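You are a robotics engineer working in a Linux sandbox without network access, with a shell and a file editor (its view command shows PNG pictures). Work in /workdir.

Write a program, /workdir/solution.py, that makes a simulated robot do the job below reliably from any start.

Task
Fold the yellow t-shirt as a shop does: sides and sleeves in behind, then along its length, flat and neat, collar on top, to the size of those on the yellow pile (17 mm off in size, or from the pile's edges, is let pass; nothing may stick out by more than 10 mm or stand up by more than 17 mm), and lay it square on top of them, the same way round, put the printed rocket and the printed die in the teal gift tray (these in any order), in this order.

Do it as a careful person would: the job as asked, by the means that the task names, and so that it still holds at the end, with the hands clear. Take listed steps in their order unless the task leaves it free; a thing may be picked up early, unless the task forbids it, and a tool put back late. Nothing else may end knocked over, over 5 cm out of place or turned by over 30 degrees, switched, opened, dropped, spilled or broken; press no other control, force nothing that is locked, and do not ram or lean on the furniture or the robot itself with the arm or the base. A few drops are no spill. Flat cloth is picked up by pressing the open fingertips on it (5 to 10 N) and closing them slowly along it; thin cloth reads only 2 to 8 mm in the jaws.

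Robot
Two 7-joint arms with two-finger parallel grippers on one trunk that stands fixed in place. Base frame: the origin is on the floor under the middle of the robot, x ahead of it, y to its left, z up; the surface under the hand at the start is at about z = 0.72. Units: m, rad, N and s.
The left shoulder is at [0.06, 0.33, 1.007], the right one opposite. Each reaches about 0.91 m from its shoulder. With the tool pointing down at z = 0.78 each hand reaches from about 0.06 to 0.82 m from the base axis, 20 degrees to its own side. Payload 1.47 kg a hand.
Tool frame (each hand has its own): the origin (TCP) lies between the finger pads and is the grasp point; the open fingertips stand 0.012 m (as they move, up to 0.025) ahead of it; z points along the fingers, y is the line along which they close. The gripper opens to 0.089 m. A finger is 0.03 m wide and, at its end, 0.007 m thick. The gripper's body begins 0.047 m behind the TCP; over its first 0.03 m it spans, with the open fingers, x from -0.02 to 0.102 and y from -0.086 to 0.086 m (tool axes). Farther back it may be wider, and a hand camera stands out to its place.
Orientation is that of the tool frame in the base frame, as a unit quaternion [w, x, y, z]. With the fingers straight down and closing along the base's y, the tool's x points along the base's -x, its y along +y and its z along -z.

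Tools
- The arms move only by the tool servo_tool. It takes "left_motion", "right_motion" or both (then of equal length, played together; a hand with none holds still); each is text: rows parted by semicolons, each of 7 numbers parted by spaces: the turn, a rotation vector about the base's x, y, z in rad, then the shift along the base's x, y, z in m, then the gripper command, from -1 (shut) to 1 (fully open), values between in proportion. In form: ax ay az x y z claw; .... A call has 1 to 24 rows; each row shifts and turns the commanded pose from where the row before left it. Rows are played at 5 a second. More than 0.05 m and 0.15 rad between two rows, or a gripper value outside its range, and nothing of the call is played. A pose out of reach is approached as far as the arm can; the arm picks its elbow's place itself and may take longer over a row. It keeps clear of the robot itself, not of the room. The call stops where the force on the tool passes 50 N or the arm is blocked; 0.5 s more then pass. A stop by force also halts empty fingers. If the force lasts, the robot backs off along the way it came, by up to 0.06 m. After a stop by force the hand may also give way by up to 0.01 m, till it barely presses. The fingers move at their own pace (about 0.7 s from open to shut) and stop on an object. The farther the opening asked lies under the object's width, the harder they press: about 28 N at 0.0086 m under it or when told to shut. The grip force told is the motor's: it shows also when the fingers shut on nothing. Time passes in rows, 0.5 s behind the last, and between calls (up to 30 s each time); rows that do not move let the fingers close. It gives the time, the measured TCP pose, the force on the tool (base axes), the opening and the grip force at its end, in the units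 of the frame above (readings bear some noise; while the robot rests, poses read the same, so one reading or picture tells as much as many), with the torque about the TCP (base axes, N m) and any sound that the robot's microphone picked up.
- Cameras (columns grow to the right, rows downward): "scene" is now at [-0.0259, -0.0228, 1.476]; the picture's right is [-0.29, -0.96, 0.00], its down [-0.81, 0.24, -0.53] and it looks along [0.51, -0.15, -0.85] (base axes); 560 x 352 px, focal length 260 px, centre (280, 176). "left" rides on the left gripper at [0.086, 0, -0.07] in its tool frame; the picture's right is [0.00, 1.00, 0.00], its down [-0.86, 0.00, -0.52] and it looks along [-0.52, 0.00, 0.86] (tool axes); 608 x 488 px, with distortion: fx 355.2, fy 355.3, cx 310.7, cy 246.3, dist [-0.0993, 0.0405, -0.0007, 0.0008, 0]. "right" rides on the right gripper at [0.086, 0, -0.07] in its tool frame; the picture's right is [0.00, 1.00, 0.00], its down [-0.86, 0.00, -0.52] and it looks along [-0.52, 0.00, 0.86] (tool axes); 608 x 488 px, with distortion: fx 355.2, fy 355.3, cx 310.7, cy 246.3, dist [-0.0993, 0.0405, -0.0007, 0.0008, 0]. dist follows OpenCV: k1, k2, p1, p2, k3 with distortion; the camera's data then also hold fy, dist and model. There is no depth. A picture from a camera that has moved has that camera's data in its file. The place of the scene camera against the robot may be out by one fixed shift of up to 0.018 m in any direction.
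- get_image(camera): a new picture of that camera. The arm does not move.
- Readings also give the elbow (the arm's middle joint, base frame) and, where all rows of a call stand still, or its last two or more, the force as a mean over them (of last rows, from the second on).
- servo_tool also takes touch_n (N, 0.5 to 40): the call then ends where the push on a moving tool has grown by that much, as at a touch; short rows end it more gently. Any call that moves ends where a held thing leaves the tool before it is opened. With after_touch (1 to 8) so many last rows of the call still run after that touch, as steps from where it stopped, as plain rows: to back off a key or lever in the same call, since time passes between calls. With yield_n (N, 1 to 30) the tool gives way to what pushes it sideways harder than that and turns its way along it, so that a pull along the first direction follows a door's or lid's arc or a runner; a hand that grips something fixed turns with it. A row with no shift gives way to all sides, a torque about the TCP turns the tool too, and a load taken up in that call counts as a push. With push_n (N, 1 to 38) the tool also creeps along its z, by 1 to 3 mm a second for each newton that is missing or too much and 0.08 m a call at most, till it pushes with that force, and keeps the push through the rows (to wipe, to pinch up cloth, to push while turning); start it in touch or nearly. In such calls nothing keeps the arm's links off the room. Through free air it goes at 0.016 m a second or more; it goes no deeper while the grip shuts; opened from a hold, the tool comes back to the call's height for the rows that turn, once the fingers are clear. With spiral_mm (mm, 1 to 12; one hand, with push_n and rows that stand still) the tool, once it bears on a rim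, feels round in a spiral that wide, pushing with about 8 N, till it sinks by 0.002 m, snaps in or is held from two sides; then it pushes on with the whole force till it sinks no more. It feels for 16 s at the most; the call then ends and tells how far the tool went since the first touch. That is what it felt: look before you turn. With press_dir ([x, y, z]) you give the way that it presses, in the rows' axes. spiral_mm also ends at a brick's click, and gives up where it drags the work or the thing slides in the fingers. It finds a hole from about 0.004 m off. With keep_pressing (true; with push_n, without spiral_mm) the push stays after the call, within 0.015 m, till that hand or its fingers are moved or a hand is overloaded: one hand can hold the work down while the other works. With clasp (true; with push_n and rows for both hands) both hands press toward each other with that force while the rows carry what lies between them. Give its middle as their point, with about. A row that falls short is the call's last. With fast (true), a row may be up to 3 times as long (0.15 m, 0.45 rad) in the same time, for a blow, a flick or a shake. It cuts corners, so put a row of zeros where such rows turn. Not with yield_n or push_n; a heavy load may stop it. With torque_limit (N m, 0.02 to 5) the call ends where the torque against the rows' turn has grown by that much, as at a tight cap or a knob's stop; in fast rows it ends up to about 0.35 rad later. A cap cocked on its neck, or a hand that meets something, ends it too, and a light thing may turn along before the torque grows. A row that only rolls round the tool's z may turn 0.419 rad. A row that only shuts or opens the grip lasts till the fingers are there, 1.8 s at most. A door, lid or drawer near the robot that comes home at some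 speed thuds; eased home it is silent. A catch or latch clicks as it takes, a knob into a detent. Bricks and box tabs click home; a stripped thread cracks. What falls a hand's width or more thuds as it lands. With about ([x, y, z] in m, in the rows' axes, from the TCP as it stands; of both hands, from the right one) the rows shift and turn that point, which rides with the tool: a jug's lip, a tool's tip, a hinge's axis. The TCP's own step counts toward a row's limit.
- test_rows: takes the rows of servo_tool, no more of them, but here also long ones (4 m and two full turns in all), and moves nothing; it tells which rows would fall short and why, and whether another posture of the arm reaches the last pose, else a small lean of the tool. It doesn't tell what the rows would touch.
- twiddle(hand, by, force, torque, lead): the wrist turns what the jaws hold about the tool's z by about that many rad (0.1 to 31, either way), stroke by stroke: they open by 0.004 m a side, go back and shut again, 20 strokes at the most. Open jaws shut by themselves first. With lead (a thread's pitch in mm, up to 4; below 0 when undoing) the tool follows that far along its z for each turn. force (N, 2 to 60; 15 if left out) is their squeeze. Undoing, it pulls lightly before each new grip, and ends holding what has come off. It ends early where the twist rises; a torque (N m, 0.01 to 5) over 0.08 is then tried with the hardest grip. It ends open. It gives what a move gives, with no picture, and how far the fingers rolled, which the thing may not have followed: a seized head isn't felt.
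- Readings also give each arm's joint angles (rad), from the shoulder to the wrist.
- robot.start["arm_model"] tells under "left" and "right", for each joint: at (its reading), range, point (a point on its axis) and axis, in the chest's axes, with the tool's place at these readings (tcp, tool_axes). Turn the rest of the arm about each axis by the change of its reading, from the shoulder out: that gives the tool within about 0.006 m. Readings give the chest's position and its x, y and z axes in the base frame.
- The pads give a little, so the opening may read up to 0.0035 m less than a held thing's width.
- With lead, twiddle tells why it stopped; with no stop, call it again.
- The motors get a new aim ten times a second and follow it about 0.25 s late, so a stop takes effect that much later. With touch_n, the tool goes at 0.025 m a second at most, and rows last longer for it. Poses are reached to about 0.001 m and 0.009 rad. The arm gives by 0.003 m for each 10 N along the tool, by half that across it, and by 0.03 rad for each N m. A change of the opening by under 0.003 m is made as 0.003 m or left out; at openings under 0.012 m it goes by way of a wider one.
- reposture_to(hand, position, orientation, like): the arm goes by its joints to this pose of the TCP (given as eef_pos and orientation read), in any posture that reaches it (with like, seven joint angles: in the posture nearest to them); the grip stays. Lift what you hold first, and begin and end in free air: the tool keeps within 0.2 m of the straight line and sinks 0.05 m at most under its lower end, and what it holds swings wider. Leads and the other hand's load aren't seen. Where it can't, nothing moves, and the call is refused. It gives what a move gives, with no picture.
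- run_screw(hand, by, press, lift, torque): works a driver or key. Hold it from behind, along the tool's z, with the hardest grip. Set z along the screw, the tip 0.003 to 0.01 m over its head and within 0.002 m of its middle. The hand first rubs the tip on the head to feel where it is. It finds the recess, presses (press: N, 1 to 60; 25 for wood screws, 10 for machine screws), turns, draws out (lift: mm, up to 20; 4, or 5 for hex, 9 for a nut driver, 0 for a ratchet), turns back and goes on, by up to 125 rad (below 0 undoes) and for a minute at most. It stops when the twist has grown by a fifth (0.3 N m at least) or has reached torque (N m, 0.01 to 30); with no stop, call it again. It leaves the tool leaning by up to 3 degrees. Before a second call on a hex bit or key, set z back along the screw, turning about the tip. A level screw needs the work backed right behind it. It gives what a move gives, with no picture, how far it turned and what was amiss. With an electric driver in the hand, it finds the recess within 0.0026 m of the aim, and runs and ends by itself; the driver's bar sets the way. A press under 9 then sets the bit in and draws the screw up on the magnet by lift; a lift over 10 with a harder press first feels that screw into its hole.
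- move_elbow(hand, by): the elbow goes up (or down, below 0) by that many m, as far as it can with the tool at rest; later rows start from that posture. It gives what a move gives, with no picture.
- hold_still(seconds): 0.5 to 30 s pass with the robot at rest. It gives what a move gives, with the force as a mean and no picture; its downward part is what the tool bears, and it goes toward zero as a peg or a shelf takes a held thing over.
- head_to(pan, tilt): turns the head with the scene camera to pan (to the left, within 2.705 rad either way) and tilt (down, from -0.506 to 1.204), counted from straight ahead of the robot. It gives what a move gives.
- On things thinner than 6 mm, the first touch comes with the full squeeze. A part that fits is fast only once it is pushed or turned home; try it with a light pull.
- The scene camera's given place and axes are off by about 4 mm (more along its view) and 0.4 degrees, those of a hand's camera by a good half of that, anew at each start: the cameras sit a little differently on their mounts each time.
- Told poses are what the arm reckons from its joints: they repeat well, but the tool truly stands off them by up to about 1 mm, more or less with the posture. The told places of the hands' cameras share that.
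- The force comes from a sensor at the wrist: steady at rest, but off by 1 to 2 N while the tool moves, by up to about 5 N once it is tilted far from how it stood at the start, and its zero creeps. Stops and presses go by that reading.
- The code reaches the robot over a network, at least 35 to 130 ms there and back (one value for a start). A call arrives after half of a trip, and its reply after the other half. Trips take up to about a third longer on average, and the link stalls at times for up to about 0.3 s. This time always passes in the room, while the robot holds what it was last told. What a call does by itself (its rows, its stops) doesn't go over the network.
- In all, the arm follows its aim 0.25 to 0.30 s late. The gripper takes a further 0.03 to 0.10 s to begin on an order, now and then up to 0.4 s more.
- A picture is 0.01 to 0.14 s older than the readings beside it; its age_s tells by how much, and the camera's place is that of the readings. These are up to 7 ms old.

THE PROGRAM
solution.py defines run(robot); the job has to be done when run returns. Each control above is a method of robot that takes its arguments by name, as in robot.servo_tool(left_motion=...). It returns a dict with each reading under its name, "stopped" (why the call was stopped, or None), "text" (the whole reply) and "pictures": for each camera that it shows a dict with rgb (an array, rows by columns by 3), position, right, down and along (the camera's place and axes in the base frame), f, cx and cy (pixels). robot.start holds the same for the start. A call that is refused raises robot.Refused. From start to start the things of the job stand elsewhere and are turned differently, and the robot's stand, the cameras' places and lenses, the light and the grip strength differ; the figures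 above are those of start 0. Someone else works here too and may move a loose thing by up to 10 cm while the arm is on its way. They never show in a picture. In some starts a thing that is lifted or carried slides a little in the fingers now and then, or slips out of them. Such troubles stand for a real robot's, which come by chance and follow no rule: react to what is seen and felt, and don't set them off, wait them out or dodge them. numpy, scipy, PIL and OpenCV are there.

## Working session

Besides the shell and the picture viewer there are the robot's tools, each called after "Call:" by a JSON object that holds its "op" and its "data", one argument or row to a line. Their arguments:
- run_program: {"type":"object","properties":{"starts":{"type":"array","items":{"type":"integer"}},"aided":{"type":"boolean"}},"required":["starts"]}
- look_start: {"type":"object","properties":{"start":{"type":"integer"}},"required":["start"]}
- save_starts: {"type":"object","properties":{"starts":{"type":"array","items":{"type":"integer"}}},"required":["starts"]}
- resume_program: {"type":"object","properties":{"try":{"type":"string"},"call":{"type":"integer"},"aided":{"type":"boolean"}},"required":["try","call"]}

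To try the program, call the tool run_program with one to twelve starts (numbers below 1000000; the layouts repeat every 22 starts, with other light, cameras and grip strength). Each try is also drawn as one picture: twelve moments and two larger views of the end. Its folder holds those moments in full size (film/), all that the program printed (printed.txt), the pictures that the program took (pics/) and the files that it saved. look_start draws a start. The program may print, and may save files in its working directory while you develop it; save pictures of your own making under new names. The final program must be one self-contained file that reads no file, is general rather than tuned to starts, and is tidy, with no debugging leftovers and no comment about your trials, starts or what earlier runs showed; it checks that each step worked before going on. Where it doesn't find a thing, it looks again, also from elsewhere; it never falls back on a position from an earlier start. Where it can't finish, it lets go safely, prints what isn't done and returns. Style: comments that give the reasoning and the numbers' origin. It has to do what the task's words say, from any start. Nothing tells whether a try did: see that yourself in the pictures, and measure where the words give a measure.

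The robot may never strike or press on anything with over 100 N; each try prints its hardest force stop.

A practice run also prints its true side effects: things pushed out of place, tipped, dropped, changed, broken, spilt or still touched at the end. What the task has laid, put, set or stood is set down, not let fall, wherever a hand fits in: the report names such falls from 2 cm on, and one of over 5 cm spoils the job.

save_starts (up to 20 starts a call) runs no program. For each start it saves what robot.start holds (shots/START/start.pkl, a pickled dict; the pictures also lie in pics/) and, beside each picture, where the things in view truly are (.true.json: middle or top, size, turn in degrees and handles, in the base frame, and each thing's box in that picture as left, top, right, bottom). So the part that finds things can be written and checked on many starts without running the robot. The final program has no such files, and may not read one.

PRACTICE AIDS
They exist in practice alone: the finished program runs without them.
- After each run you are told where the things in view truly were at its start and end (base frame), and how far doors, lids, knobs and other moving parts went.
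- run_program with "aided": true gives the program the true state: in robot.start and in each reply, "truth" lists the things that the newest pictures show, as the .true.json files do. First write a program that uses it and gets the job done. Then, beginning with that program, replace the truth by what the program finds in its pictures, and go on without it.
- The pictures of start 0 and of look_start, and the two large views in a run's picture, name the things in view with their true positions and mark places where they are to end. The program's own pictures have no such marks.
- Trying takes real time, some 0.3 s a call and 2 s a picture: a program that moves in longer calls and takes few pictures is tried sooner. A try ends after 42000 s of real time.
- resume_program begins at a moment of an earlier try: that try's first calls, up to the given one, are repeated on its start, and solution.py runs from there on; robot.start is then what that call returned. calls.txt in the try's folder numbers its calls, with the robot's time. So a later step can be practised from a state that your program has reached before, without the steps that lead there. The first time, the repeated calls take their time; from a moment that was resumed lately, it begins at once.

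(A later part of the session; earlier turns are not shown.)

```bash
cd /workdir && wc -l src/*.py && cat src/a_rig.py
```

```text
  296 src/a_rig.py
  244 src/b_vision.py
  877 src/c_steps.py
   40 src/dry.py
   46 src/exp.py
   51 src/harness.py
    1 src/var.py
 1555 total
"""Fold the yellow t-shirt, lay it on the yellow pile, put the rocket and the die in the tray.

Limp cloth stays flat only while two hands keep an edge of it taut, so every fold is two-handed:
  1. The shirt lies face up. Both hands lift it by one side's fold line and lay it down on its
     face, across the robot's front: that turns it over and makes the first side fold at once.
  2. The other side and its sleeve are turned over the back.
  3. The inner end is turned over onto the outer end.
  4. Only one arm reaches the pile. That arm tows the folded shirt round till its open end faces
     the robot, and pushes the pile up beside it. Both hands lay the shirt on the pile, it is patted
     flat, and the pile is pushed back to where it stood.
  5. The rocket and the die are set in the tray.

All places are given as if the pile stood on the robot's right; Rig mirrors them when it doesn't.
The OUTER hand is the one on the pile's side. Heights count from the table top. Units: m, rad, N.
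"""
import cv2
import numpy as np
from scipy.spatial.transform import Rotation

PI = np.pi
INNER, OUTER = 'inner', 'outer'
HANDS = (INNER, OUTER)

# From the robot's description.
TABLE_Z = 0.72
OPEN = 0.089
SHOULDER = {INNER: np.array([0.06, 0.33]), OUTER: np.array([0.06, -0.33])}
SHOULDER_HEIGHT = 1.007 - TABLE_Z
TIP_NARROW, TIP_WIDE = 0.024, 0.012     # fingertips ahead of the TCP, jaws narrow and wide open
FINGER_WIDTH, FINGER_END = 0.03, 0.007
CAMERA_ON_TOOL = (0.086, 0.0, -0.07)
TOOL_DOWN = Rotation.from_quat([0, 1, 0, 0])
# From arm_model: the wrist lies 0.271 behind the fingertips and 0.076 aside, and upper arm and
# forearm add up to 0.648. The arm is kept a little short of stretched, and not tightly folded.
WRIST_BEHIND, WRIST_ASIDE = 0.271, 0.076
WRIST_FARTHEST, WRIST_NEAREST = 0.633, 0.21


class Trouble(Exception):
    """A step didn't work."""


class OutOfReach(Trouble):
    """An arm fell short of a pose."""


class Missed(Trouble):
    """A step didn't work, but the hands are empty and it can be tried again."""


def vec(*values):
    return np.array(values, float)


def unit(angle):
    return vec(np.cos(angle), np.sin(angle))


def azimuth(v):
    return float(np.arctan2(v[1], v[0]))


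def wrap(angle):
    return (angle + PI) % (2 * PI) - PI


def left_of(v):
    return vec(-v[1], v[0])


def norm(v):
    return float(np.linalg.norm(v))


# ------------------------------------------------------------------------------------ poses
# A pose is [x, y, height, yaw, lean x, lean y, gap] of the fingertips. At yaw 0 the hand's camera
# is on the robot's side; the lean is the angle by which the fingers point off the vertical.

def pose(xy, height, yaw, lean=(0, 0), gap=0.0):
    return vec(xy[0], xy[1], height, yaw, lean[0], lean[1], gap)


def shifted(q, by=(0, 0), up=0.0, height=None, turn=0.0, lean=None, gap=None):
    return pose(q[:2] + by, q[2] + up if height is None else height, q[3] + turn,
                q[4:6] if lean is None else lean, q[6] if gap is None else gap)


def rotation_of(q):
    return Rotation.from_rotvec([q[5], -q[4], 0]) * Rotation.from_rotvec([0, 0, q[3]]) * TOOL_DOWN


def tcp_of(q):
    return vec(q[0], q[1], q[2] + TABLE_Z) - TIP_NARROW * rotation_of(q).apply([0, 0, 1])


def drawn_back(gap):
    """By how much the fingertips stand short of TIP_NARROW: they swing on links as the jaws open."""
    return (TIP_NARROW - TIP_WIDE) * (max(0.0, gap - 0.025) / (OPEN - 0.025)) ** 2


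def yaw_for(hand, xy, camera_azimuth):
    """The yaw that puts the camera that way, on the branch that the last joint can reach.

    That joint is at its stop when the camera is under the forearm. The forearm comes in a little
    from the outside (0.45 rad), as the elbow stands out.
    """
    middle = azimuth(xy - SHOULDER[hand]) + (PI - 0.45) * (1 if hand == INNER else -1)
    return middle + wrap(camera_azimuth - PI - middle)


def wrist_distance(hand, q):
    tool = rotation_of(q).apply([0, 0, 1])
    arm = vec(*(q[:2] - SHOULDER[hand]), q[2] - SHOULDER_HEIGHT) - WRIST_BEHIND * tool
    aside = vec(arm[0], arm[1], 0)
    aside -= tool * (aside @ tool)
    return norm(arm - WRIST_ASIDE * aside / norm(aside))


def within_reach(hand, q, way=None):
    """The pose, leaning just enough (along `way`, else from the shoulder) for the arm to get there."""
    outward = unit(azimuth(q[:2] - SHOULDER[hand]))
    way = outward if way is None else way * np.sign(way @ outward)
    for _ in range(42):
        distance = wrist_distance(hand, q)
        if WRIST_NEAREST <= distance <= WRIST_FARTHEST:
            break
        q = shifted(q, lean=q[4:6] + way * (0.02 if distance > WRIST_FARTHEST else -0.02))
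    return q


def camera_pose(hand, xy, height, heading=0.0, tilt=0.35):
    """The pose that holds the camera over xy. Tilted 0.35, the part of its picture that is clear
    of the fingers lies evenly about the vertical."""
    q = pose(xy, 0, yaw_for(hand, xy, heading), tilt * unit(heading), OPEN)
    q[:3] = vec(xy[0], xy[1], height) - rotation_of(q).apply(CAMERA_ON_TOOL - vec(0, 0, TIP_NARROW))
    return q


class Rig:
    """The robot, seen in the mirrored frame and moved by poses."""

    def __init__(self, robot):
        self.robot, self.reading = robot, robot.start
        self.aim = {}
        self.set_mirror(1)

    def set_mirror(self, mirror):
        self.mirror = vec(1, mirror, 1)
        self.side = dict(zip(HANDS, ('left', 'right')[::mirror]))
        for hand in HANDS:
            self.aim[hand] = self.measured(hand, min(OPEN, self.read(hand, 'opening')))

    def read(self, hand, name):
        return self.reading[f'{self.side[hand]}_{name}']

    def measured(self, hand, gap=0.0):
        w, *axis = self.read(hand, 'orientation')
        rotation = Rotation.from_quat([*(vec(*axis) * self.mirror * self.mirror[1]), w])
        tool = rotation.apply([0, 0, 1])
        tips = vec(*self.read(hand, 'eef_pos')) * self.mirror + TIP_NARROW * tool
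        lean = unit(azimuth(tool)) * np.arctan2(norm(tool[:2]), -tool[2])
        yaw = (Rotation.from_rotvec([-lean[1], lean[0], 0]) * rotation * TOOL_DOWN.inv()).as_rotvec()[2]
        # The last joint tells how many whole turns belong to the yaw.
        rolled = (self.read(hand, 'joint angles')[6] + PI) * (1 if hand == INNER else -1)
        about = azimuth(tips[:2] - SHOULDER[hand]) + rolled
        return pose(tips, tips[2] - TABLE_Z, about + wrap(yaw - about), lean, gap)

    def aim_at_measured(self, *hands):
        for hand in hands:
            self.aim[hand] = self.measured(hand, self.aim[hand][6])
            # A pressing hand is held above its aim: by arm and pads, 0.5 mm for each newton.
            self.aim[hand][2] -= 0.0005 * max(0.0, self.read(hand, 'contact_force')[2])

    def holds(self, hand, least=0.001):
        """Empty jaws shut to nothing; the thinnest pinch of cloth reads 2 mm."""
        return self.read(hand, 'opening') > least

    def _rows(self, paths):
        rows = {}
        for hand, path in paths.items():
            lines = []
            for a, b in zip([self.aim[hand]] + path, path):
                turn = (rotation_of(b) * rotation_of(a).inv()).as_rotvec() * self.mirror * self.mirror[1]
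                shift = (tcp_of(b) - tcp_of(a)) * self.mirror
                lines.append(' '.join(f'{v:.5f}' for v in (*turn, *shift, 2 * b[6] / OPEN - 1)))
            rows[f'{self.side[hand]}_motion'] = '; '.join(lines)
        return rows

    def _fill_in(self, paths, step, rows):
        """Cuts the way to each next pose into rows short enough for servo_tool (0.05 m, 0.15 rad)."""
        filled = {hand: [] for hand in paths}
        at = {hand: self.aim[hand] for hand in paths}
        for poses in zip(*paths.values()):
            count = rows
            for hand, q in zip(paths, poses):
                count = max(count, norm(tcp_of(q) - tcp_of(at[hand])) / step, norm((q - at[hand])[3:6]) / 0.13)
            count = int(np.ceil(count - 1e-6))
            for hand, q in zip(paths, poses):
                filled[hand] += [at[hand] + (q - at[hand]) * i / count for i in range(1, count + 1)]
                at[hand] = q
        return filled

    def move(self, paths, step=0.045, rows=1, **options):
        """Takes each hand through its pose or list of poses. With touch_n, tells whether it touched."""
        paths = {hand: path if isinstance(path, list) else [path] for hand, path in paths.items()}
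        left, setbacks = self._fill_in(paths, step, rows), 0
        while any(left.values()):
            part = {hand: path[:24] for hand, path in left.items()}
            self.reading = self.robot.servo_tool(**self._rows(part), **options)
            self.aim.update({hand: path[-1] for hand, path in part.items()})
            stopped = self.reading['stopped'] or ''
            size = 2 if 'push_n' in options else 3      # a pushing hand finds its own height
            off = max(norm((self.measured(hand) - self.aim[hand])[:size]) for hand in part)
            if stopped or off > 0.008 or 'push_n' in options:
                self.aim_at_measured(*part)
            if 'as much as was asked' in stopped:
                return True
            if stopped and 'left the tool' not in stopped:
                raise Trouble(stopped)
            if not stopped and (off <= 0.008 or ('push_n' in options and off <= 0.02)):
                left = {hand: path[24:] for hand, path in left.items()}
                if 'push_n' in options:
                    left = {hand: [shifted(q, height=self.aim[hand][2]) for q in path]
                            for hand, path in left.items()}
                continue
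            # The call ended early: go on from the row after the one where the hands are.
            setbacks += 1
            if setbacks > 4:
                raise OutOfReach('an arm cannot get where it is needed')
            gaps = sum(np.linalg.norm((np.array(path) - self.aim[hand])[:, :6] * [1, 1, 1, .2, .2, .2], axis=1)
                       for hand, path in part.items())
            onward = int(np.argmin(gaps)) + setbacks
            left = self._fill_in({hand: path[min(onward, len(path) - 1):] for hand, path in left.items()}, step, 1)
        return False

    def picture(self, hand):
        shot = dict(self.robot.get_image(camera=self.side[hand])['pictures'][self.side[hand]])
        for name in ('position', 'right', 'down', 'along'):
            shot[name] = vec(*shot[name]) * self.mirror
        return shot

    def rise(self, *hands, to=0.13):
        low = {hand: within_reach(hand, shifted(self.aim[hand], height=to))
               for hand in hands if self.aim[hand][2] < to - 0.01}
        if low:
            self.move(low)

    def untwist(self, hand):
        """Left to itself, the shoulder winds its first and third joints against each other till one
        is at its stop. Where it has begun to, the elbow is put back in line with the hand."""
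        joints, q = vec(*self.read(hand, 'joint angles')), self.measured(hand)
        sign = -1 if hand == INNER else 1
        ahead = azimuth(q[:2] - SHOULDER[hand])
        twist = joints[0] - sign * ahead
        if abs(twist) > 1.0:
            like = [sign * ahead, joints[1] * np.cos(twist), 0, joints[3], 0, joints[5], sign * (ahead - q[3]) - PI]
            self.rise(hand, to=0.2)
            try:
                self.reading = self.robot.reposture_to(
                    hand=self.side[hand], position=list(self.read(hand, 'eef_pos')),
                    orientation=list(self.read(hand, 'orientation')), like=[float(angle) for angle in like])
            except self.robot.Refused:
                pass
            self.aim_at_measured(hand)

    def travel(self, goals, tries=2):
        """Goes to the goals over everything on the table; the tallest thing there is 0.08 high."""
        self.rise(*goals)
        paths = {}
        for hand, goal in goals.items():
            goal = shifted(goal, height=max(goal[2], 0.13))
            paths[hand] = [within_reach(hand, self.aim[hand] + (goal - self.aim[hand]) * part)
                           for part in (0.5, 1.0)]
        try:
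            self.move(paths)
        except OutOfReach:
            if tries == 1:
                raise
            for hand in goals:
                self.untwist(hand)
            self.travel(goals, tries - 1)
        self.aim_at_measured(*goals)

    def parked(self, hand):
        xy = SHOULDER[hand] + vec(0.40, 0.0)
        return pose(xy, 0.22, yaw_for(hand, xy, 0.0), gap=self.aim[hand][6])

    def look(self, xy, height, hand=OUTER, heading=0.0, tilt=0.35):
        """A picture from above xy, with the other hand out of the way."""
        other = INNER if hand == OUTER else OUTER
        self.travel({hand: camera_pose(hand, xy, height, heading, tilt), other: self.parked(other)})
        shot = self.picture(hand)
        self.untwist(other)
        self.untwist(hand)
        return shot
```

```bash
cd /workdir && cat src/b_vision.py
```

```text
# ----------------------------------------------------------------------------------- seeing

def camera_matrix(shot):
    return np.array([[shot['f'], 0, shot['cx']], [0, shot.get('fy', shot['f']), shot['cy']], [0, 0, 1]], float)


def to_table(shot, pixels, height):
    """Where the rays of these pixels meet the level plane at that height."""
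    rays = cv2.undistortPoints(np.asarray(pixels, float).reshape(-1, 1, 2), camera_matrix(shot),
                               vec(*shot['dist']))[:, 0]
    rays = rays[:, :1] * shot['right'] + rays[:, 1:] * shot['down'] + shot['along']
    drop = TABLE_Z + height - shot['position'][2]
    return shot['position'][:2] + rays[:, :2] * drop / np.minimum(rays[:, 2:], -1e-3)


def to_pixels(shot, xy, height):
    """The pixels of points at that height; those far outside the lens's field land at -1."""
    offset = np.concatenate([xy, np.full_like(xy[..., :1], TABLE_Z + height)], -1) - shot['position']
    depth = np.maximum(offset @ shot['along'], 1e-3)
    x, y = offset @ shot['right'] / depth, offset @ shot['down'] / depth
    k1, k2, p1, p2, k3 = shot['dist']
    r2 = np.minimum(x * x + y * y, 2.0)
    radial = 1 + k1 * r2 + k2 * r2 ** 2 + k3 * r2 ** 3
    x, y = (x * radial + 2 * p1 * x * y + p2 * (r2 + 2 * x * x),
            y * radial + p1 * (r2 + 2 * y * y) + 2 * p2 * x * y)
    matrix = camera_matrix(shot)
    pixels = np.stack([matrix[0, 0] * x + matrix[0, 2], matrix[1, 1] * y + matrix[1, 2]], -1)
    return np.where(r2[..., None] < 2.0, pixels, -1).astype(np.float32)


def colours(shot):
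    """Masks by colour. The grey table gives the white balance; ratios make them blind to shade."""
    if 'colours' not in shot:
        rgb = cv2.GaussianBlur(shot['rgb'].astype(np.float32), (0, 0), 0.8) + 3
        greyish = (rgb.min(2) > 0.65 * rgb.max(2)) & (rgb.min(2) > 45)
        if greyish.mean() > 0.03:
            grey = np.median(rgb[greyish], axis=0)
            rgb *= grey.mean() / grey
        r, g, b = np.moveaxis(rgb, 2, 0)
        # The shirts have blue/green near 0.27 and wood near 0.5. Halfway to grey, 0.6, is where
        # a blurred edge truly lies, so the wider test counts next to the narrow one.
        warm = (g > 0.6 * r) & (g < 1.05 * r) & (r > 35)
        sure = cv2.morphologyEx((warm & (b < 0.42 * g)).astype(np.uint8), cv2.MORPH_OPEN, np.ones((3, 3)))
        masks = {'yellow': warm & (b < 0.6 * g) & (cv2.dilate(sure, np.ones((7, 7))) > 0),
                 'print': (b > 0.95 * r) & (b > 1.08 * g),
                 'rocket': (r > 1.9 * g) & (r > 1.9 * b) & (r > 25),
                 'die': (b > 1.28 * r) & (b > 1.2 * g) & (b > 25),
                 'tray': (g > 1.3 * r) & (b > 1.2 * r) & (b < 1.2 * g) & (g > 20),
                 'grey': rgb.min(2) > 0.75 * rgb.max(2)}
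        shot['colours'] = {name: mask.astype(np.uint8) for name, mask in masks.items()}
    return shot['colours']


def contours_of(mask, least=20):
    found = cv2.findContours(mask, cv2.RETR_EXTERNAL, cv2.CHAIN_APPROX_NONE)[0]
    return [contour[:, 0] for contour in found if len(contour) >= least]


def clear_of_fingers(shot):
    """The part of a hand camera's picture in which the wide open fingers never stand."""
    rows, columns = shot['rgb'].shape[:2]
    finger = vec((.20, .59), (.32, .59), (.35, .74), (.27, 1), (0, 1), (0, .87), (.11, .79))
    fingers = [(corners * (columns, rows)).astype(np.int32) for corners in (finger, (1.02, 0) + finger * (-1, 1))]
    return cv2.fillPoly(np.ones((rows, columns), np.uint8), fingers, 0)


def area_of(outline):
    return cv2.contourArea(outline.astype(np.float32))


def depth_inside(outline, xy):
    """How far the point lies inside the outline; below 0 outside."""
    return cv2.pointPolygonTest(outline.astype(np.float32), (float(xy[0]), float(xy[1])), True)


def yellow_outline(shot, near, height):
    """The outline, on the table, of the yellow thing at that place."""
    outlines = [to_table(shot, contour, height) for contour in contours_of(colours(shot)['yellow'], 150)]
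    best = max(outlines, key=lambda outline: depth_inside(outline, near), default=None)
    if best is None or depth_inside(best, near) < -0.08:
        raise Trouble('no yellow cloth is seen where it should lie')
    return best


def yellow_share(shot, middle, way, length, width):
    """How much of this patch of the table shows yellow."""
    steps = np.linspace(-0.5, 0.5, 7)
    points = middle + steps[:, None, None] * way * length + steps[None, :, None] * left_of(way) * width
    yellow = colours(shot)['yellow'].astype(np.float32)
    return float(cv2.remap(yellow, to_pixels(shot, points, 0.002), None, cv2.INTER_LINEAR).mean())


def lies_there(shot, colour, outline, height, around):
    """Whether, within 0.1 of that place, a thing still fills its outline and no more. Left out are
    the lower part of the picture, where the fingers are, and 12 mm on either side of the outline."""
    steps = np.linspace(-0.1, 0.1, 21)
    points = around + np.stack(np.meshgrid(steps, steps), -1).reshape(-1, 2)
    rows, columns = shot['rgb'].shape[:2]
    wrong = []
    for point, (column, row) in zip(points, to_pixels(shot, points, height).astype(int)):
        depth = depth_inside(outline, point)
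        if abs(depth) > 0.012 and 0 < column < columns and 0 < row < 0.55 * rows:
            wrong.append(colours(shot)['grey' if depth > 0 else colour][row, column] > 0)
    return sum(wrong) <= 0.12 * len(wrong)


def yellow_map(shots, height, cell=0.002):
    """The outlines of all that is yellow within the arms' reach, put together from several pictures."""
    corner = vec(0.12, -0.9)
    grid = np.stack(np.meshgrid(np.arange(corner[0], 1.02, cell), np.arange(corner[1], 0.9, cell)), -1)
    votes = np.zeros(grid.shape[:2], np.float32)
    for shot in shots:
        pixels = to_pixels(shot, grid, height)
        seen = cv2.remap(clear_of_fingers(shot), pixels, None, cv2.INTER_NEAREST)
        yellow = cv2.remap(colours(shot)['yellow'].astype(np.float32), pixels, None, cv2.INTER_LINEAR)
        # The steeper a view, the less the height of a thing shifts its outline.
        slant = np.linalg.norm(grid - shot['position'][:2], axis=-1)
        votes += seen * (yellow - 0.5) * np.exp(-(slant / 0.2) ** 2)
    mask = cv2.morphologyEx((votes > 0).astype(np.uint8), cv2.MORPH_OPEN, np.ones((3, 3)))
    return [corner + contour * cell for contour in contours_of(mask, 100)]


def near_edge(shots, limit):
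    """The x of the table's near edge: the farthest step in brightness, short of `limit`, that runs
    all across. The table's own shading changes by under 3 % in 8 mm; its edge by 25 % or more."""
    x, y = np.arange(0.14, limit, 0.002), np.arange(-0.35, 0.351, 0.01)
    edges = []
    for slant in (-0.03, 0, 0.03):
        grid = np.stack(np.broadcast_arrays(x[None] + slant * y[:, None], y[:, None]), -1)
        lanes = []
        for shot in shots:
            pixels = to_pixels(shot, grid, 0)
            seen = cv2.remap(clear_of_fingers(shot), pixels, None, cv2.INTER_NEAREST) > 0
            light = np.log(cv2.remap(shot['rgb'].astype(np.float32), pixels, None, cv2.INTER_LINEAR) + 8)
            lanes.append(np.where(seen[:, 4:] & seen[:, :-4], abs(light[:, 4:] - light[:, :-4]).mean(2), np.nan))
        lanes = np.ma.masked_invalid(np.concatenate(lanes))
        edges += list(x[2:-2][(lanes.count(0) > 25) & (np.ma.median(lanes, 0).filled(0) > 0.15)])
    return float(max(edges, default=limit))


def span(outline, way, at, half=0.005):
    """How far the outline goes back and forth along `way`, in the lane `at` to the left of it."""
    lane = outline[abs(outline @ left_of(way) - at) <= half] @ way
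    if len(lane) < 2:
        raise Trouble('the cloth has not the shape that it should have')
    return float(lane.min()), float(lane.max())


def box_of(outline, way):
    """The least rectangle round the outline: middle, the axis nearest `way`, length, width."""
    angle = np.radians(cv2.minAreaRect((outline * 1000).astype(np.float32))[2])
    axis = max((unit(angle + i * PI / 2) for i in range(4)), key=lambda axis: axis @ way)
    s, t = outline @ axis, outline @ left_of(axis)
    middle = axis * (s.min() + s.max()) / 2 + left_of(axis) * (t.min() + t.max()) / 2
    return middle, axis, float(np.ptp(s)), float(np.ptp(t))


def shift_onto(points, outline, guess):
    """The shift that lays the points on the outline, and how far off they stay on average."""
    for _ in range(30):
        gaps = outline[None] - (points + guess)[:, None]
        nearest = gaps[np.arange(len(points)), np.linalg.norm(gaps, axis=2).argmin(1)]
        guess = guess + 1.5 * nearest.mean(0)
    return guess, float(np.linalg.norm(nearest, axis=1).mean())


def rectangle(middle, axis, length, width):
    corners = [middle + axis * length * i / 2 + left_of(axis) * width * j / 2
               for i, j in ((1, 1), (-1, 1), (-1, -1), (1, -1), (1, 1))]
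    return np.concatenate([np.linspace(a, b, 20, endpoint=False) for a, b in zip(corners, corners[1:])])


class FlatShirt:
    """The spread shirt. `axis` is its middle line, away from the robot, at `middle` to the left."""

    def __init__(self, outline):
        def lopsidedness(angle):
            axis = unit(angle)
            s, t = outline @ axis, outline @ left_of(axis)
            mirrored = np.stack([s, 2 * centre @ left_of(axis) - t], 1)[::4]
            gaps = np.linalg.norm(mirrored[:, None] - np.stack([s, t], 1)[None], axis=2)
            return float(gaps.min(1).mean())

        moments = cv2.moments((outline * 1000).astype(np.float32))
        centre = vec(moments['m10'], moments['m01']) / moments['m00'] / 1000
        angle = min(np.radians(np.arange(-45, 46, 3)), key=lopsidedness)
        angle = min(angle + np.radians(np.arange(-2, 2.1, 0.25)), key=lopsidedness)
        self.outline, self.centre, self.lopsided = outline, centre, lopsidedness(angle)
        self.axis = unit(angle)
        self.inward = left_of(self.axis)
        self.middle = centre @ self.inward
        # The sleeves, where the shirt is widest, are nearer to the collar than to the hem.
        sleeve = outline[np.argmax(abs(outline @ self.inward - self.middle))]
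        self.collar_far = bool((sleeve - centre) @ self.axis > 0)


class Pile:
    """A folded shirt or a pile of them from above; `collar` points from its fold to its collar."""

    def __init__(self, middle, collar, length=0.0, width=0.0, mark=None):
        self.middle, self.collar, self.length, self.width, self.mark = middle, collar, length, width, mark


def print_of(shot, outline, height):
    """The middle of the print on a folded shirt."""
    inside = np.zeros_like(colours(shot)['print'])
    cv2.fillPoly(inside, [np.round(to_pixels(shot, outline, height)).astype(np.int32)], 1)
    rows, columns = np.nonzero(cv2.erode(inside, np.ones((9, 9))) & colours(shot)['print'])
    if len(rows) < 100:
        raise Trouble('no print is seen on top of the pile')
    return to_table(shot, np.stack([columns, rows], 1), height + 0.005).mean(0)


# Height, and least and greatest area as seen from above, with room for slanting views.
THINGS = {'rocket': (0.062, 0.0003, 0.004), 'die': (0.028, 0.0004, 0.003), 'tray': (0.03, 0.008, 0.035)}


def sightings(shot, name):
    """The outlines of what has that thing's colour and size and stands on the table or in the tray."""
    height, least, greatest = THINGS[name]
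    masks = colours(shot)
    mask = cv2.morphologyEx(masks[name], cv2.MORPH_CLOSE, np.ones((3, 3)))
    clear = cv2.erode(clear_of_fingers(shot), np.ones((5, 5)), borderValue=0)
    found = []
    for contour in contours_of(mask):
        hull = cv2.fillPoly(np.zeros_like(mask), [cv2.convexHull(contour)], 1)
        rim = contours_of(hull, 1)[0]
        ring = cv2.dilate(hull, np.ones((15, 15))) > cv2.dilate(hull, np.ones((7, 7)))
        # Glare can leave only the die's edges blue; like the tray, it is as large as its hull.
        outline = to_table(shot, contour if name == 'rocket' else rim, height / 2)
        x, y = outline.mean(0)
        if (least < area_of(to_table(shot, rim, height / 2)) < greatest and 0.15 < x < 1.0 and abs(y) < 0.7
                and clear[rim[:, 1], rim[:, 0]].mean() > 0.8 and (masks['grey'] | masks['tray'])[ring].mean() > 0.55):
            found.append(outline)
    return found


def best_sighting(shots, name):
    """The thing as seen from most nearly above it, or None."""
    seen = [(norm(outline.mean(0) - shot['position'][:2]), outline)
            for shot in shots for outline in sightings(shot, name)]
    return min(seen, key=lambda pair: pair[0])[1] if seen else None
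```

```bash
cd /workdir && sed -n 1,440p src/c_steps.py
```

```text
# -------------------------------------------------------------------------------- the table

# The shirt is 0.332 wide and 0.443 long, up to the collar's tips, which stand 0.015 beyond the
# shoulders. Those on the pile are 0.189 by 0.229 at the most, and the two are 0.042 high.
SHIRT_LENGTH = 0.443
PILE_WIDTH, PILE_LENGTH, PILE_TOP = 0.189, 0.229, 0.042
WIDTH = 0.177               # between the side folds; their curl adds 8 mm
LAYER = 0.0009              # what one layer of the shirt adds to the jaws' opening
ROOM = {'pile': 0.025, 'die': 0.035, 'tray': 0.035, 'rocket': 0.06}     # kept free round the cloth


class Layout:
    """Where everything lies, from four pictures by the hands' cameras."""

    def __init__(self, rig):
        for height, aside in ((0.52, 0.33), (0.56, 0.24), (0.48, 0.42)):
            shots = []
            for x, tilt in ((0.48, 0.2), (0.66, 0.5)):
                rig.travel({hand: camera_pose(hand, vec(x, aside * np.sign(SHOULDER[hand][1])), height, 0, tilt)
                            for hand in HANDS})
                shots += [rig.picture(hand) for hand in HANDS]
            if self.take_from(shots) and self.pile.mean(0)[1] > 0:
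                rig.set_mirror(-int(rig.mirror[1]))
                for shot in shots:
                    shot.update({name: shot[name] * (1, -1, 1) for name in ('position', 'right', 'down', 'along')})
            if self.take_from(shots):
                break
        else:
            raise Trouble('the spread shirt and the pile were not both found')
        # The cloth has to be kept clear of the small things, so none of them may stay unseen.
        for name, outline in self.things.items():
            if outline is None:
                self.things[name] = find(rig, name)

    def take_from(self, shots):
        outlines = sorted(yellow_map(shots, 0.004), key=area_of, reverse=True)
        # Spread out, the shirt covers four times what a folded one does.
        if len(outlines) < 2 or not 0.015 < area_of(outlines[1]) < 0.5 * area_of(outlines[0]):
            return False
        self.shirt = FlatShirt(outlines[0])
        near = outlines[1].mean(0)
        self.pile = max(yellow_map(shots, PILE_TOP / 2), key=lambda outline: depth_inside(outline, near))
        self.things = {name: best_sighting(shots, name) for name in THINGS}
        self.edge = near_edge(shots, self.shirt.outline[:, 0].min())
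        return True

    def obstacles(self):
        return {**self.things, 'pile': self.pile}


def find(rig, name, near=None):
    """A small thing's outline from close and straight above. Where it isn't, looks wider, then all over."""
    def look(xy, height):
        shot = rig.look(xy, height, INNER, azimuth(xy - SHOULDER[INNER]), 0.45)
        return best_sighting([shot], name)

    places = [] if near is None else [(near, 0.25), (near, 0.45)]
    places += [(vec(x, y), 0.45) for y in (0.12, 0.38, -0.1) for x in (0.66, 0.42)]
    for xy, height in places:
        outline = look(xy, height)
        for _ in range(3):
            if outline is None:
                break
            if height < 0.3 and norm(outline.mean(0) - xy) < 0.03:
                return outline
            xy, height = outline.mean(0), 0.25
            outline = look(xy, height)
    raise Trouble(f'the {name} was not found')


def strain(hand, xy, height=0.0):
    """By how much the place lies outside what the hand reaches with its fingers straight down."""
    distance = wrist_distance(hand, pose(xy, height, 0))
    return max(0.0, distance - WRIST_FARTHEST, WRIST_NEAREST + 0.02 - distance)


def plan_place(shape, obstacles, edge, collar_inner):
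    """Where to lay the turned shirt: the middle of its fold line, and that line's way outward.

    `shape` is its outline, along and across that line. It must keep clear of the other things,
    and lie so that the inner hand reaches the grips that follow.
    """
    cell, corner = 0.002, vec(-0.5, -0.3)
    free = cv2.fillPoly(np.ones((500, 500), np.uint8), [((shape - corner) / cell).astype(np.int32)], 0)
    clearance = cell * (cv2.distanceTransform(free, cv2.DIST_L2, 5) - cv2.distanceTransform(1 - free, cv2.DIST_L2, 5))
    inner_end = shape[:, 0].min()
    second_grip = shape[np.argmax(shape[:, 1])] if collar_inner else shape[np.argmax(shape @ (-1, 1))]

    def crowding(middle, along):
        total = 0.0
        for name, outline in obstacles.items():
            local = (outline[::3] - middle) @ np.stack([along, left_of(along)], 1)
            column, row = np.clip((local - corner) / cell, 0, 499).astype(int).T
            total += max(0.0, ROOM[name] - clearance[row, column].min())
        return total

    def cost(place):
        middle, along = place

        def at(s, t):
            return middle + along * s + left_of(along) * t
        overhang = max(0.0, edge + 0.035 - at(inner_end, 0)[0], edge + 0.035 - at(-inner_end, 0)[0])
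        return (20 * (crowding(middle, along) + overhang) + strain(INNER, at(*second_grip)) + strain(INNER, at(0, WIDTH - 0.02))
                + strain(OUTER, at(-inner_end, -0.04)) + strain(OUTER, at(0, 0.02))
                + 0.4 * abs(at(inner_end, WIDTH / 2)[1] - 0.04) + 0.06 * abs(along[0]) + 0.1 * abs(middle[0] - 0.35))

    return min(((vec(x, y), unit(np.radians(angle))) for x in np.arange(0.33, 0.42, 0.015)
                for y in np.arange(-0.34, -0.1, 0.008) for angle in range(-100, -74, 5)), key=cost)


# ------------------------------------------------------------------------------- pinching cloth

class Grip:
    """A pinch: one fingertip stays on the cloth at `anchor`, the other gathers `width` of cloth
    toward it, going the way `toward`. Where the anchor stands on `layers` of cloth and the gathering
    finger on the table, a tilt keeps both down."""

    def __init__(self, hand, anchor, toward, width, camera, layers=2, tilt=0.0):
        self.hand, self.anchor, self.toward, self.camera = hand, anchor, toward, camera
        self.width, self.layers, self.tilt = min(width, OPEN - 0.003), layers, tilt
        q = self.closed_by(0)
        q[3] = yaw_for(hand, q[:2], camera)
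        # Leaning along the fingertips' edge keeps both of them on the cloth. It starts 3 mm clear.
        self.pose = within_reach(hand, q, left_of(toward))
        self.pose[2] += 0.003 + FINGER_WIDTH / 2 * abs(self.pose[4:6] @ left_of(toward))

    def greater(self):
        """A grip that starts farther out and ends deeper in, for a layer that this one missed."""
        return Grip(self.hand, self.anchor + 0.006 * self.toward, self.toward, self.width + 0.011, self.camera,
                    self.layers, self.tilt)

    def closed_by(self, part):
        """The pose that rests on whichever finger meets something first."""
        width = self.width * (1 - part)
        gap, slope = width / np.cos(self.tilt), np.sin(self.tilt)
        height = max(self.layers * LAYER - gap / 2 * slope, (gap / 2 + FINGER_END) * slope)
        return pose(self.anchor - self.toward * width / 2, height - drawn_back(gap), 0, self.toward * self.tilt, gap)

    def closing(self, q):
        """The rows that shut the hand from q. The last two give the fingers time to come home."""
        return [shifted(q + self.closed_by(part) - self.closed_by(0), gap=self.closed_by(part)[6] * (part < 0.9))
                for part in (0.18, 0.36, 0.54, 0.72, 0.9, 0.93, 0.96)]


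def edge_grip(hand, edge, inward, depth, camera, layers=2, tilt=0.1):
    """A grip on an edge: the gathering finger starts on the table, 12 mm off it, and takes all layers."""
    return Grip(hand, edge + inward * depth, inward, depth + 0.012, camera, layers, tilt)


def beside(grip):
    """Where a hand waits for its grip: on its own side of it, and over everything on the table."""
    return shifted(grip.pose, (0, 0.1 * np.sign(SHOULDER[grip.hand][1])), height=0.14)


def hover(rig, *grips):
    rig.travel({grip.hand: beside(grip) for grip in grips})
    rig.move({grip.hand: [within_reach(grip.hand, shifted(grip.pose, height=0.11)), shifted(grip.pose, up=0.05)]
              for grip in grips})
    rig.aim_at_measured(*(grip.hand for grip in grips))


def pinch(rig, *grips, wanted=1, fewest=1):
    """Presses with 7 N, closes slowly and lifts a little. A hand whose opening tells of fewer layers
    than wanted lays them back and tries again; the third time, the fewest will do."""
    grips = {grip.hand: grip for grip in grips}
    for layers in (wanted, wanted, fewest):
        rig.move({hand: grip.pose for hand, grip in grips.items()}, step=0.03)
        # The hands go no deeper while they shut, so the press has to be there first.
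        for _ in range(5):
            rig.move({hand: shifted(rig.aim[hand], up=-0.0005) for hand in grips}, rows=3, push_n=7)
            if all(rig.read(hand, 'contact_force')[2] > 4 for hand in grips):
                break
        rig.move({hand: grip.closing(rig.aim[hand]) for hand, grip in grips.items()}, push_n=7)
        rig.move({hand: shifted(rig.aim[hand], up=0.025) for hand in grips}, step=0.015)
        grips = {hand: grip.greater() for hand, grip in grips.items() if not rig.holds(hand, layers * LAYER)}
        if not grips:
            return
        rig.move({hand: shifted(rig.aim[hand], -0.008 * grip.toward, up=-0.012) for hand, grip in grips.items()},
                 step=0.015)
        let_go(rig, {hand: -grip.toward for hand, grip in grips.items()}, rise=False)
        rig.move({hand: shifted(grip.pose, up=0.05) for hand, grip in grips.items()}, rows=2)
    put_down(rig)
    raise Missed('a pinch did not take the cloth')


def take_corners(rig, outline, ahead, depth, cameras, layers, lean, **counts):
    """Pinches both corners of the end from which the cloth goes `ahead`, `depth` from its very tip.

    A fingertip that isn't flat on the table rides over the lowest layers. Side by side the hands can't
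    both stand upright, so they pinch in turn, and the first leans out of the second's way.
    """
    left = left_of(ahead)
    line = (outline @ ahead).min() + depth
    sides = span(outline, left, -line)
    grips = {}
    for hand, lane in ((INNER, sides[1] - 0.017), (OUTER, sides[0] + 0.017)):       # the finger's full width on it
        edge = span(outline, ahead, lane, 0.009)[0]
        grips[hand] = edge_grip(hand, ahead * edge + left * lane, ahead, line - edge, cameras[hand], layers)
    rig.travel({INNER: beside(grips[INNER]), OUTER: shifted(beside(grips[OUTER]), -0.04 * left)})
    hover(rig, grips[INNER])
    pinch(rig, grips[INNER], **counts)
    rig.move({INNER: shifted(rig.aim[INNER], up=-0.005, lean=ahead * grips[INNER].tilt - left * lean)})
    hover(rig, grips[OUTER])
    pinch(rig, grips[OUTER], **counts)
    return Pair(rig)


def put_down(rig):
    """Lowers whatever is held till it touches or is just over the table, lets go and rises."""
    holding = [hand for hand in HANDS if rig.aim[hand][6] < LAYER]
    if holding:
        rig.move({hand: within_reach(hand, shifted(rig.aim[hand], height=0.012)) for hand in holding},
                 step=0.02, touch_n=4)
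        rig.move({hand: shifted(rig.aim[hand], gap=min(OPEN, rig.read(hand, 'opening') + 0.02)) for hand in holding},
                 rows=3)
    rig.rise(*HANDS)


def let_go(rig, ways, stroke=0.035, rise=True):
    """Opens 25 mm and draws off low, so that the finger behind strokes the pinched edge down."""
    rig.move({hand: [shifted(rig.aim[hand], up=0.001 * i, gap=0.025 * i / 3) for i in (1, 2, 3)]
              + [within_reach(hand, shifted(rig.aim[hand], way * stroke, up=0.02, gap=0.025))]
              for hand, way in ways.items()}, step=0.022)
    if rise:
        rig.rise(*ways)


def carry(rig, paths, aside=None, **options):
    """Moves the hands with their cloth. Given `aside`, the inner hand gains reach by leaning that way only."""
    rig.move({hand: [within_reach(hand, q, aside if hand == INNER else None) for q in path]
              for hand, path in paths.items()}, **options)
    if not all(rig.holds(hand) for hand in paths):
        raise Trouble('the cloth slipped from the fingers')


class Pair:
    """Both hands as one: they keep their distance, and their yaw against the line between them."""

    def __init__(self, rig):
        inner, outer = rig.aim[INNER], rig.aim[OUTER]
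        self.middle, self.half = (inner[:2] + outer[:2]) / 2, norm(outer[:2] - inner[:2]) / 2
        self.angle = azimuth(outer[:2] - inner[:2])
        self.yaws = {INNER: inner[3], OUTER: outer[3]}

    def paths(self, *stations):
        """Each station: middle, height, angle of the line from the inner hand to the outer, lean, splay."""
        return {hand: [pose(middle + sign * self.half * unit(angle), height, self.yaws[hand] + wrap(angle - self.angle),
                            lean - sign * splay * unit(angle)) for middle, height, angle, lean, splay in stations]
                for hand, sign in ((INNER, -1), (OUTER, 1))}


NO_LEAN = vec(0, 0)


# ---------------------------------------------------------------------------------- the folds

def take_fold_line(rig, shirt, points):
    """Pinches the spread shirt at both points. If the far one is out of reach, or the arms would
    meet there, the inner hand first draws the shirt nearer by its own."""
    def grip(hand, point):
        return Grip(hand, point - 0.02 * shirt.inward, -shirt.inward, 0.04, azimuth(shirt.axis))

    near = grip(INNER, points[INNER])
    rig.travel({OUTER: shifted(rig.parked(OUTER), (0, -0.1))})
    hover(rig, near)
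    if not lies_there(rig.picture(INNER), 'yellow', shirt.outline, 0.004, points[INNER]):
        put_down(rig)
        raise Missed('the shirt does not lie where it was seen')
    pinch(rig, near)
    draw = vec(0, 0)
    while strain(OUTER, points[OUTER] + draw) > 0.01 and (points[INNER] + draw)[0] > 0.30:
        draw -= 0.005 * shirt.axis
    # The wrist leans to its own side, out from under the other forearm.
    lean = vec(0, -np.clip((-0.04 - points[INNER][1]) * 4, 0, 0.6))
    carry(rig, {INNER: [shifted(rig.aim[INNER], draw, height=0.02, lean=lean)]}, step=0.025)

    # The far end follows only part of the way, so it is looked for anew.
    rig.travel({OUTER: camera_pose(OUTER, points[OUTER] + draw - vec(0.02, 0), 0.34, 0, 0.5)})
    outline = yellow_outline(rig.picture(OUTER), shirt.centre + draw, 0.004)
    patch = shirt.outline[np.linalg.norm(shirt.outline - points[OUTER], axis=1) < 0.11]
    shift, gap = shift_onto(patch, outline, draw)
    if gap > 0.012:
        put_down(rig)
        raise Missed('the shirt does not lie flat where it is to be pinched')
    far = grip(OUTER, points[OUTER] + shift)
    hover(rig, far)
    pinch(rig, far)


def turn_over(rig):
    """Lays the shirt on its face with the first side folded onto its back. Gives the layout, the
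    middle of that fold and its way outward."""
    layout = Layout(rig)
    shirt = layout.shirt
    # Half the folded width from the middle line, and 10 to 15 mm more, which the fold's curl takes up.
    lines = {INNER: shirt.middle + 0.098, OUTER: shirt.middle + 0.105}
    line = (lines[INNER] + lines[OUTER]) / 2
    near, far = span(shirt.outline, shirt.axis, line)
    points = {INNER: shirt.axis * (near + 0.02) + shirt.inward * lines[INNER],
              OUTER: shirt.axis * (far - 0.02) + shirt.inward * lines[OUTER]}
    across = line - shirt.outline @ shirt.inward
    hang = across.max()
    # On the folded side the hands need 0.07 to draw off.
    shape = np.stack([shirt.outline @ shirt.axis - (near + far) / 2, np.where(across > 0, across, -0.07)], 1)
    middle, along = plan_place(shape, layout.obstacles(), layout.edge, not shirt.collar_far)
    away, angle = left_of(along), azimuth(along)

    take_fold_line(rig, shirt, points)
    pair = Pair(rig)
    end = middle - 0.018 * away      # the fold comes to lie that far behind the fingertips
    top = end + away * (hang + 0.036)
    carry(rig, pair.paths((pair.middle, 0.05, pair.angle, NO_LEAN, 0),
                          (pair.middle + 0.25 * (top - pair.middle) + (0, -0.03), hang, -0.6, vec(0.25, -0.1), 0),
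                          (top, hang - 0.014, angle, 0.7 * away, 0)))
    # Coming down at 45 degrees lays the cloth out behind the hands, neither dragged nor heaped.
    carry(rig, pair.paths((end + 0.03 * away, 0.03, angle, NO_LEAN, 0), (end + 0.015 * away, 0.02, angle, NO_LEAN, 0),
                          (end, 0.013, angle, NO_LEAN, 0)))
    let_go(rig, {hand: -away for hand in HANDS})
    return layout, middle, along


def fit_side(outline, along, first, last, side):
    """The near (0) or far (1) side of the cloth between two places along it: a point and its way."""
    away = left_of(along)
    s = np.linspace(first, last, 12)
    t = [span(outline, away, -at)[side] for at in s]
    slope, start = np.polyfit(s, t, 1)
    return along * s.mean() + away * (start + slope * s.mean()), unit(azimuth(along) + np.arctan(slope))


def arc(q, end, height, rise, lean):
    """Half a turn of a flap: from q up by `rise` and over to `end`."""
    path = []
    for angle in np.linspace(0, PI, 9)[1:]:
        part = (1 - np.cos(angle)) / 2
        path.append(shifted(q, (end - q[:2]) * part, up=(height - q[2]) * part + rise * abs(np.sin(angle)) ** 0.8,
                            lean=q[4:6] + (lean - q[4:6]) * part))
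    return path


def fold_second_side(rig, middle, along, collar_inner):
    """Turns the far side and its sleeve over the back, by the hem's corner and the sleeve's tip."""
    centre = middle + left_of(along) * 0.16
    outline = yellow_outline(rig.look(centre + vec(-0.01, 0), 0.5, heading=azimuth(left_of(along))), centre, 0.007)
    s = outline @ along
    fold, along = fit_side(outline, along, s.min() + 0.06, s.max() - 0.06, 0)
    away = left_of(along)
    to_hem = along if collar_inner else -along
    hem = span(outline, to_hem, (fold + away * 0.21) @ left_of(to_hem), 0.01)[1]
    corner = to_hem * (hem - 0.017) + away * span(outline, away, to_hem * (hem - 0.017) @ left_of(away))[1]
    tip = outline[np.argmax(outline @ away)] + 0.006 * to_hem
    # By the shirt's size, the hem's corner should be 0.25 from the fold and the sleeve's tip 0.34.
    if not (0.22 < (corner - fold) @ away < 0.28 and 0.30 < (tip - fold) @ away < 0.38):
        raise Trouble('the turned shirt does not lie flat')
    hem_hand, sleeve_hand = (OUTER, INNER) if collar_inner else (INNER, OUTER)
    # The cameras face each other: that way the last joints stay in the middle of their range.
    camera = {INNER: azimuth(along), OUTER: azimuth(-along)}
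    # Short pinches, as a long one would stay turned back.
    grips = (edge_grip(hem_hand, corner, -away, 0.022, camera[hem_hand]),
             edge_grip(sleeve_hand, tip - 0.002 * away, -away, 0.024, camera[sleeve_hand]))
    hover(rig, *grips)
    pinch(rig, *grips)
    paths = {}
    # Each corner goes to its mirror image in the fold, less some slack for the curl. The sleeve comes
    # to lie on the other one, and is drawn off the shoulder a little.
    for hand, slack, height, aside in ((hem_hand, 0.006, 0.016, 0.0), (sleeve_hand, 0.010, 0.022, 0.006)):
        q = rig.aim[hand]
        flap = (q[:2] - fold) @ away - WIDTH - 0.003
        paths[hand] = arc(q, q[:2] - away * (2 * flap - slack) - to_hem * aside, height, 0.55 * flap - 0.012, away * 0.3)
    carry(rig, paths)
    let_go(rig, {hand: -away for hand in HANDS})
    return fold + away * WIDTH / 2, along


# How far the collar's tips go past the hem, which hides it. Where the hem is laid on top, the shirt is
# turned over later; that shifts the hem 22 mm toward the collar, of which the towing gives back 10.
COLLAR_PAST_HEM = {'collar on top': 0.033, 'hem on top': 0.028}


def fold_in_length(rig, middle, along, collar_inner):
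    """Turns the inner end over onto the outer one; gives the middle of the result and its way outward."""
    outline = yellow_outline(rig.look(middle + vec(0.01, 0), 0.42, heading=azimuth(left_of(along))), middle, 0.008)
    s = outline @ along
    (near, near_way), (far, far_way) = (fit_side(outline, along, s.min() + 0.05, s.max() - 0.05, side) for side in (0, 1))
    along = unit(azimuth(near_way + far_way))
    away = left_of(along)
    if abs((far - near) @ away - WIDTH) > 0.035:
        raise Trouble('the sides are not folded in to the width of the pile')
    # At the shoulders the turned-in flaps end 0.03 short of the collar's tips, so the pinch goes deeper.
    depth, wanted = (0.057, 4.5) if collar_inner else (0.031, 3)
    pair = take_corners(rig, outline, along, depth, {INNER: azimuth(away), OUTER: azimuth(-away)}, 4, 0.24, wanted=wanted)
    start = pair.middle
    stub = start @ along - (outline @ along).min()
    angle = azimuth(-away) - wrap(pair.angle - azimuth(-away))      # turning over mirrors the line of the hands

    def station(base, ahead, height, lean=0.0, splay=0.1):
        return base + along * ahead, height, angle, along * lean, splay

    # Drawing the shirt inward first brings its outer end within the inner hand's reach. The raised
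    # half then hangs slack, which keeps the sleeves inside it.
    goal = start + along * (0.17 if collar_inner else 0.185)
    carry(rig, pair.paths(station(start, -0.01, 0.07), station(start, -0.06, 0.135), station(start, -0.14, 0.17, 0, 0.15)),
          step=0.035)
    carry(rig, pair.paths(station(goal, -0.26, 0.2), station(goal, -0.19, 0.178), station(goal, -0.11, 0.1)), step=0.04)

    # Each hand's camera now sees the outer end and its own side of it.
    seen = {hand: yellow_outline(rig.picture(hand), goal - along * 0.04, 0.008) for hand in HANDS}
    end = max((outline @ along).max() for outline in seen.values())
    sides = span(seen[OUTER], away, 0.05 - end)[0], span(seen[INNER], away, 0.05 - end)[1]
    past = COLLAR_PAST_HEM['collar on top'] if collar_inner else -COLLAR_PAST_HEM['hem on top']
    goal = along * (end + past - stub) + away * np.mean(sides)
    carry(rig, pair.paths(station(goal, -0.03, 0.05, -0.15), station(goal, 0, 0.026, -0.3)), step=0.03)
    let_go(rig, {hand: along for hand in HANDS}, min(stub + 0.006, 0.052))
    return goal - along * 0.1, along


# ----------------------------------------------------------------------------------- the pile

def see_pile(rig, near, collar=None, height=PILE_TOP - 0.008):
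    """The pile from straight above, where its sides add nothing to its outline."""
    for _ in range(3):
        shot = rig.look(near, 0.38, heading=azimuth(near - SHOULDER[OUTER]), tilt=0.45)
        outline = yellow_outline(shot, near, height)
        middle = box_of(outline, unit(0))[0]
        if norm(middle - near) < 0.03:
            break
        near = middle
    # The neck leaves the collar's end bare, so the print lies toward the fold.
    mark = print_of(shot, outline, height)
    return Pile(*box_of(outline, middle - mark if collar is None else collar), mark)


def see_folded(rig, middle, way):
    """The folded shirt on the table: its outline, and its box, whose axis lies nearest to `way`."""
    shot = rig.look(middle + vec(0.01, 0), 0.36, heading=azimuth(middle - SHOULDER[OUTER]), tilt=0.4)
    outline = yellow_outline(shot, middle, 0.009)
    box = box_of(outline, way)
    if max(abs(box[2] - PILE_LENGTH), abs(box[3] - PILE_WIDTH)) > 0.045:
        raise Trouble('the shirt is not folded to the size of those on the pile')
```

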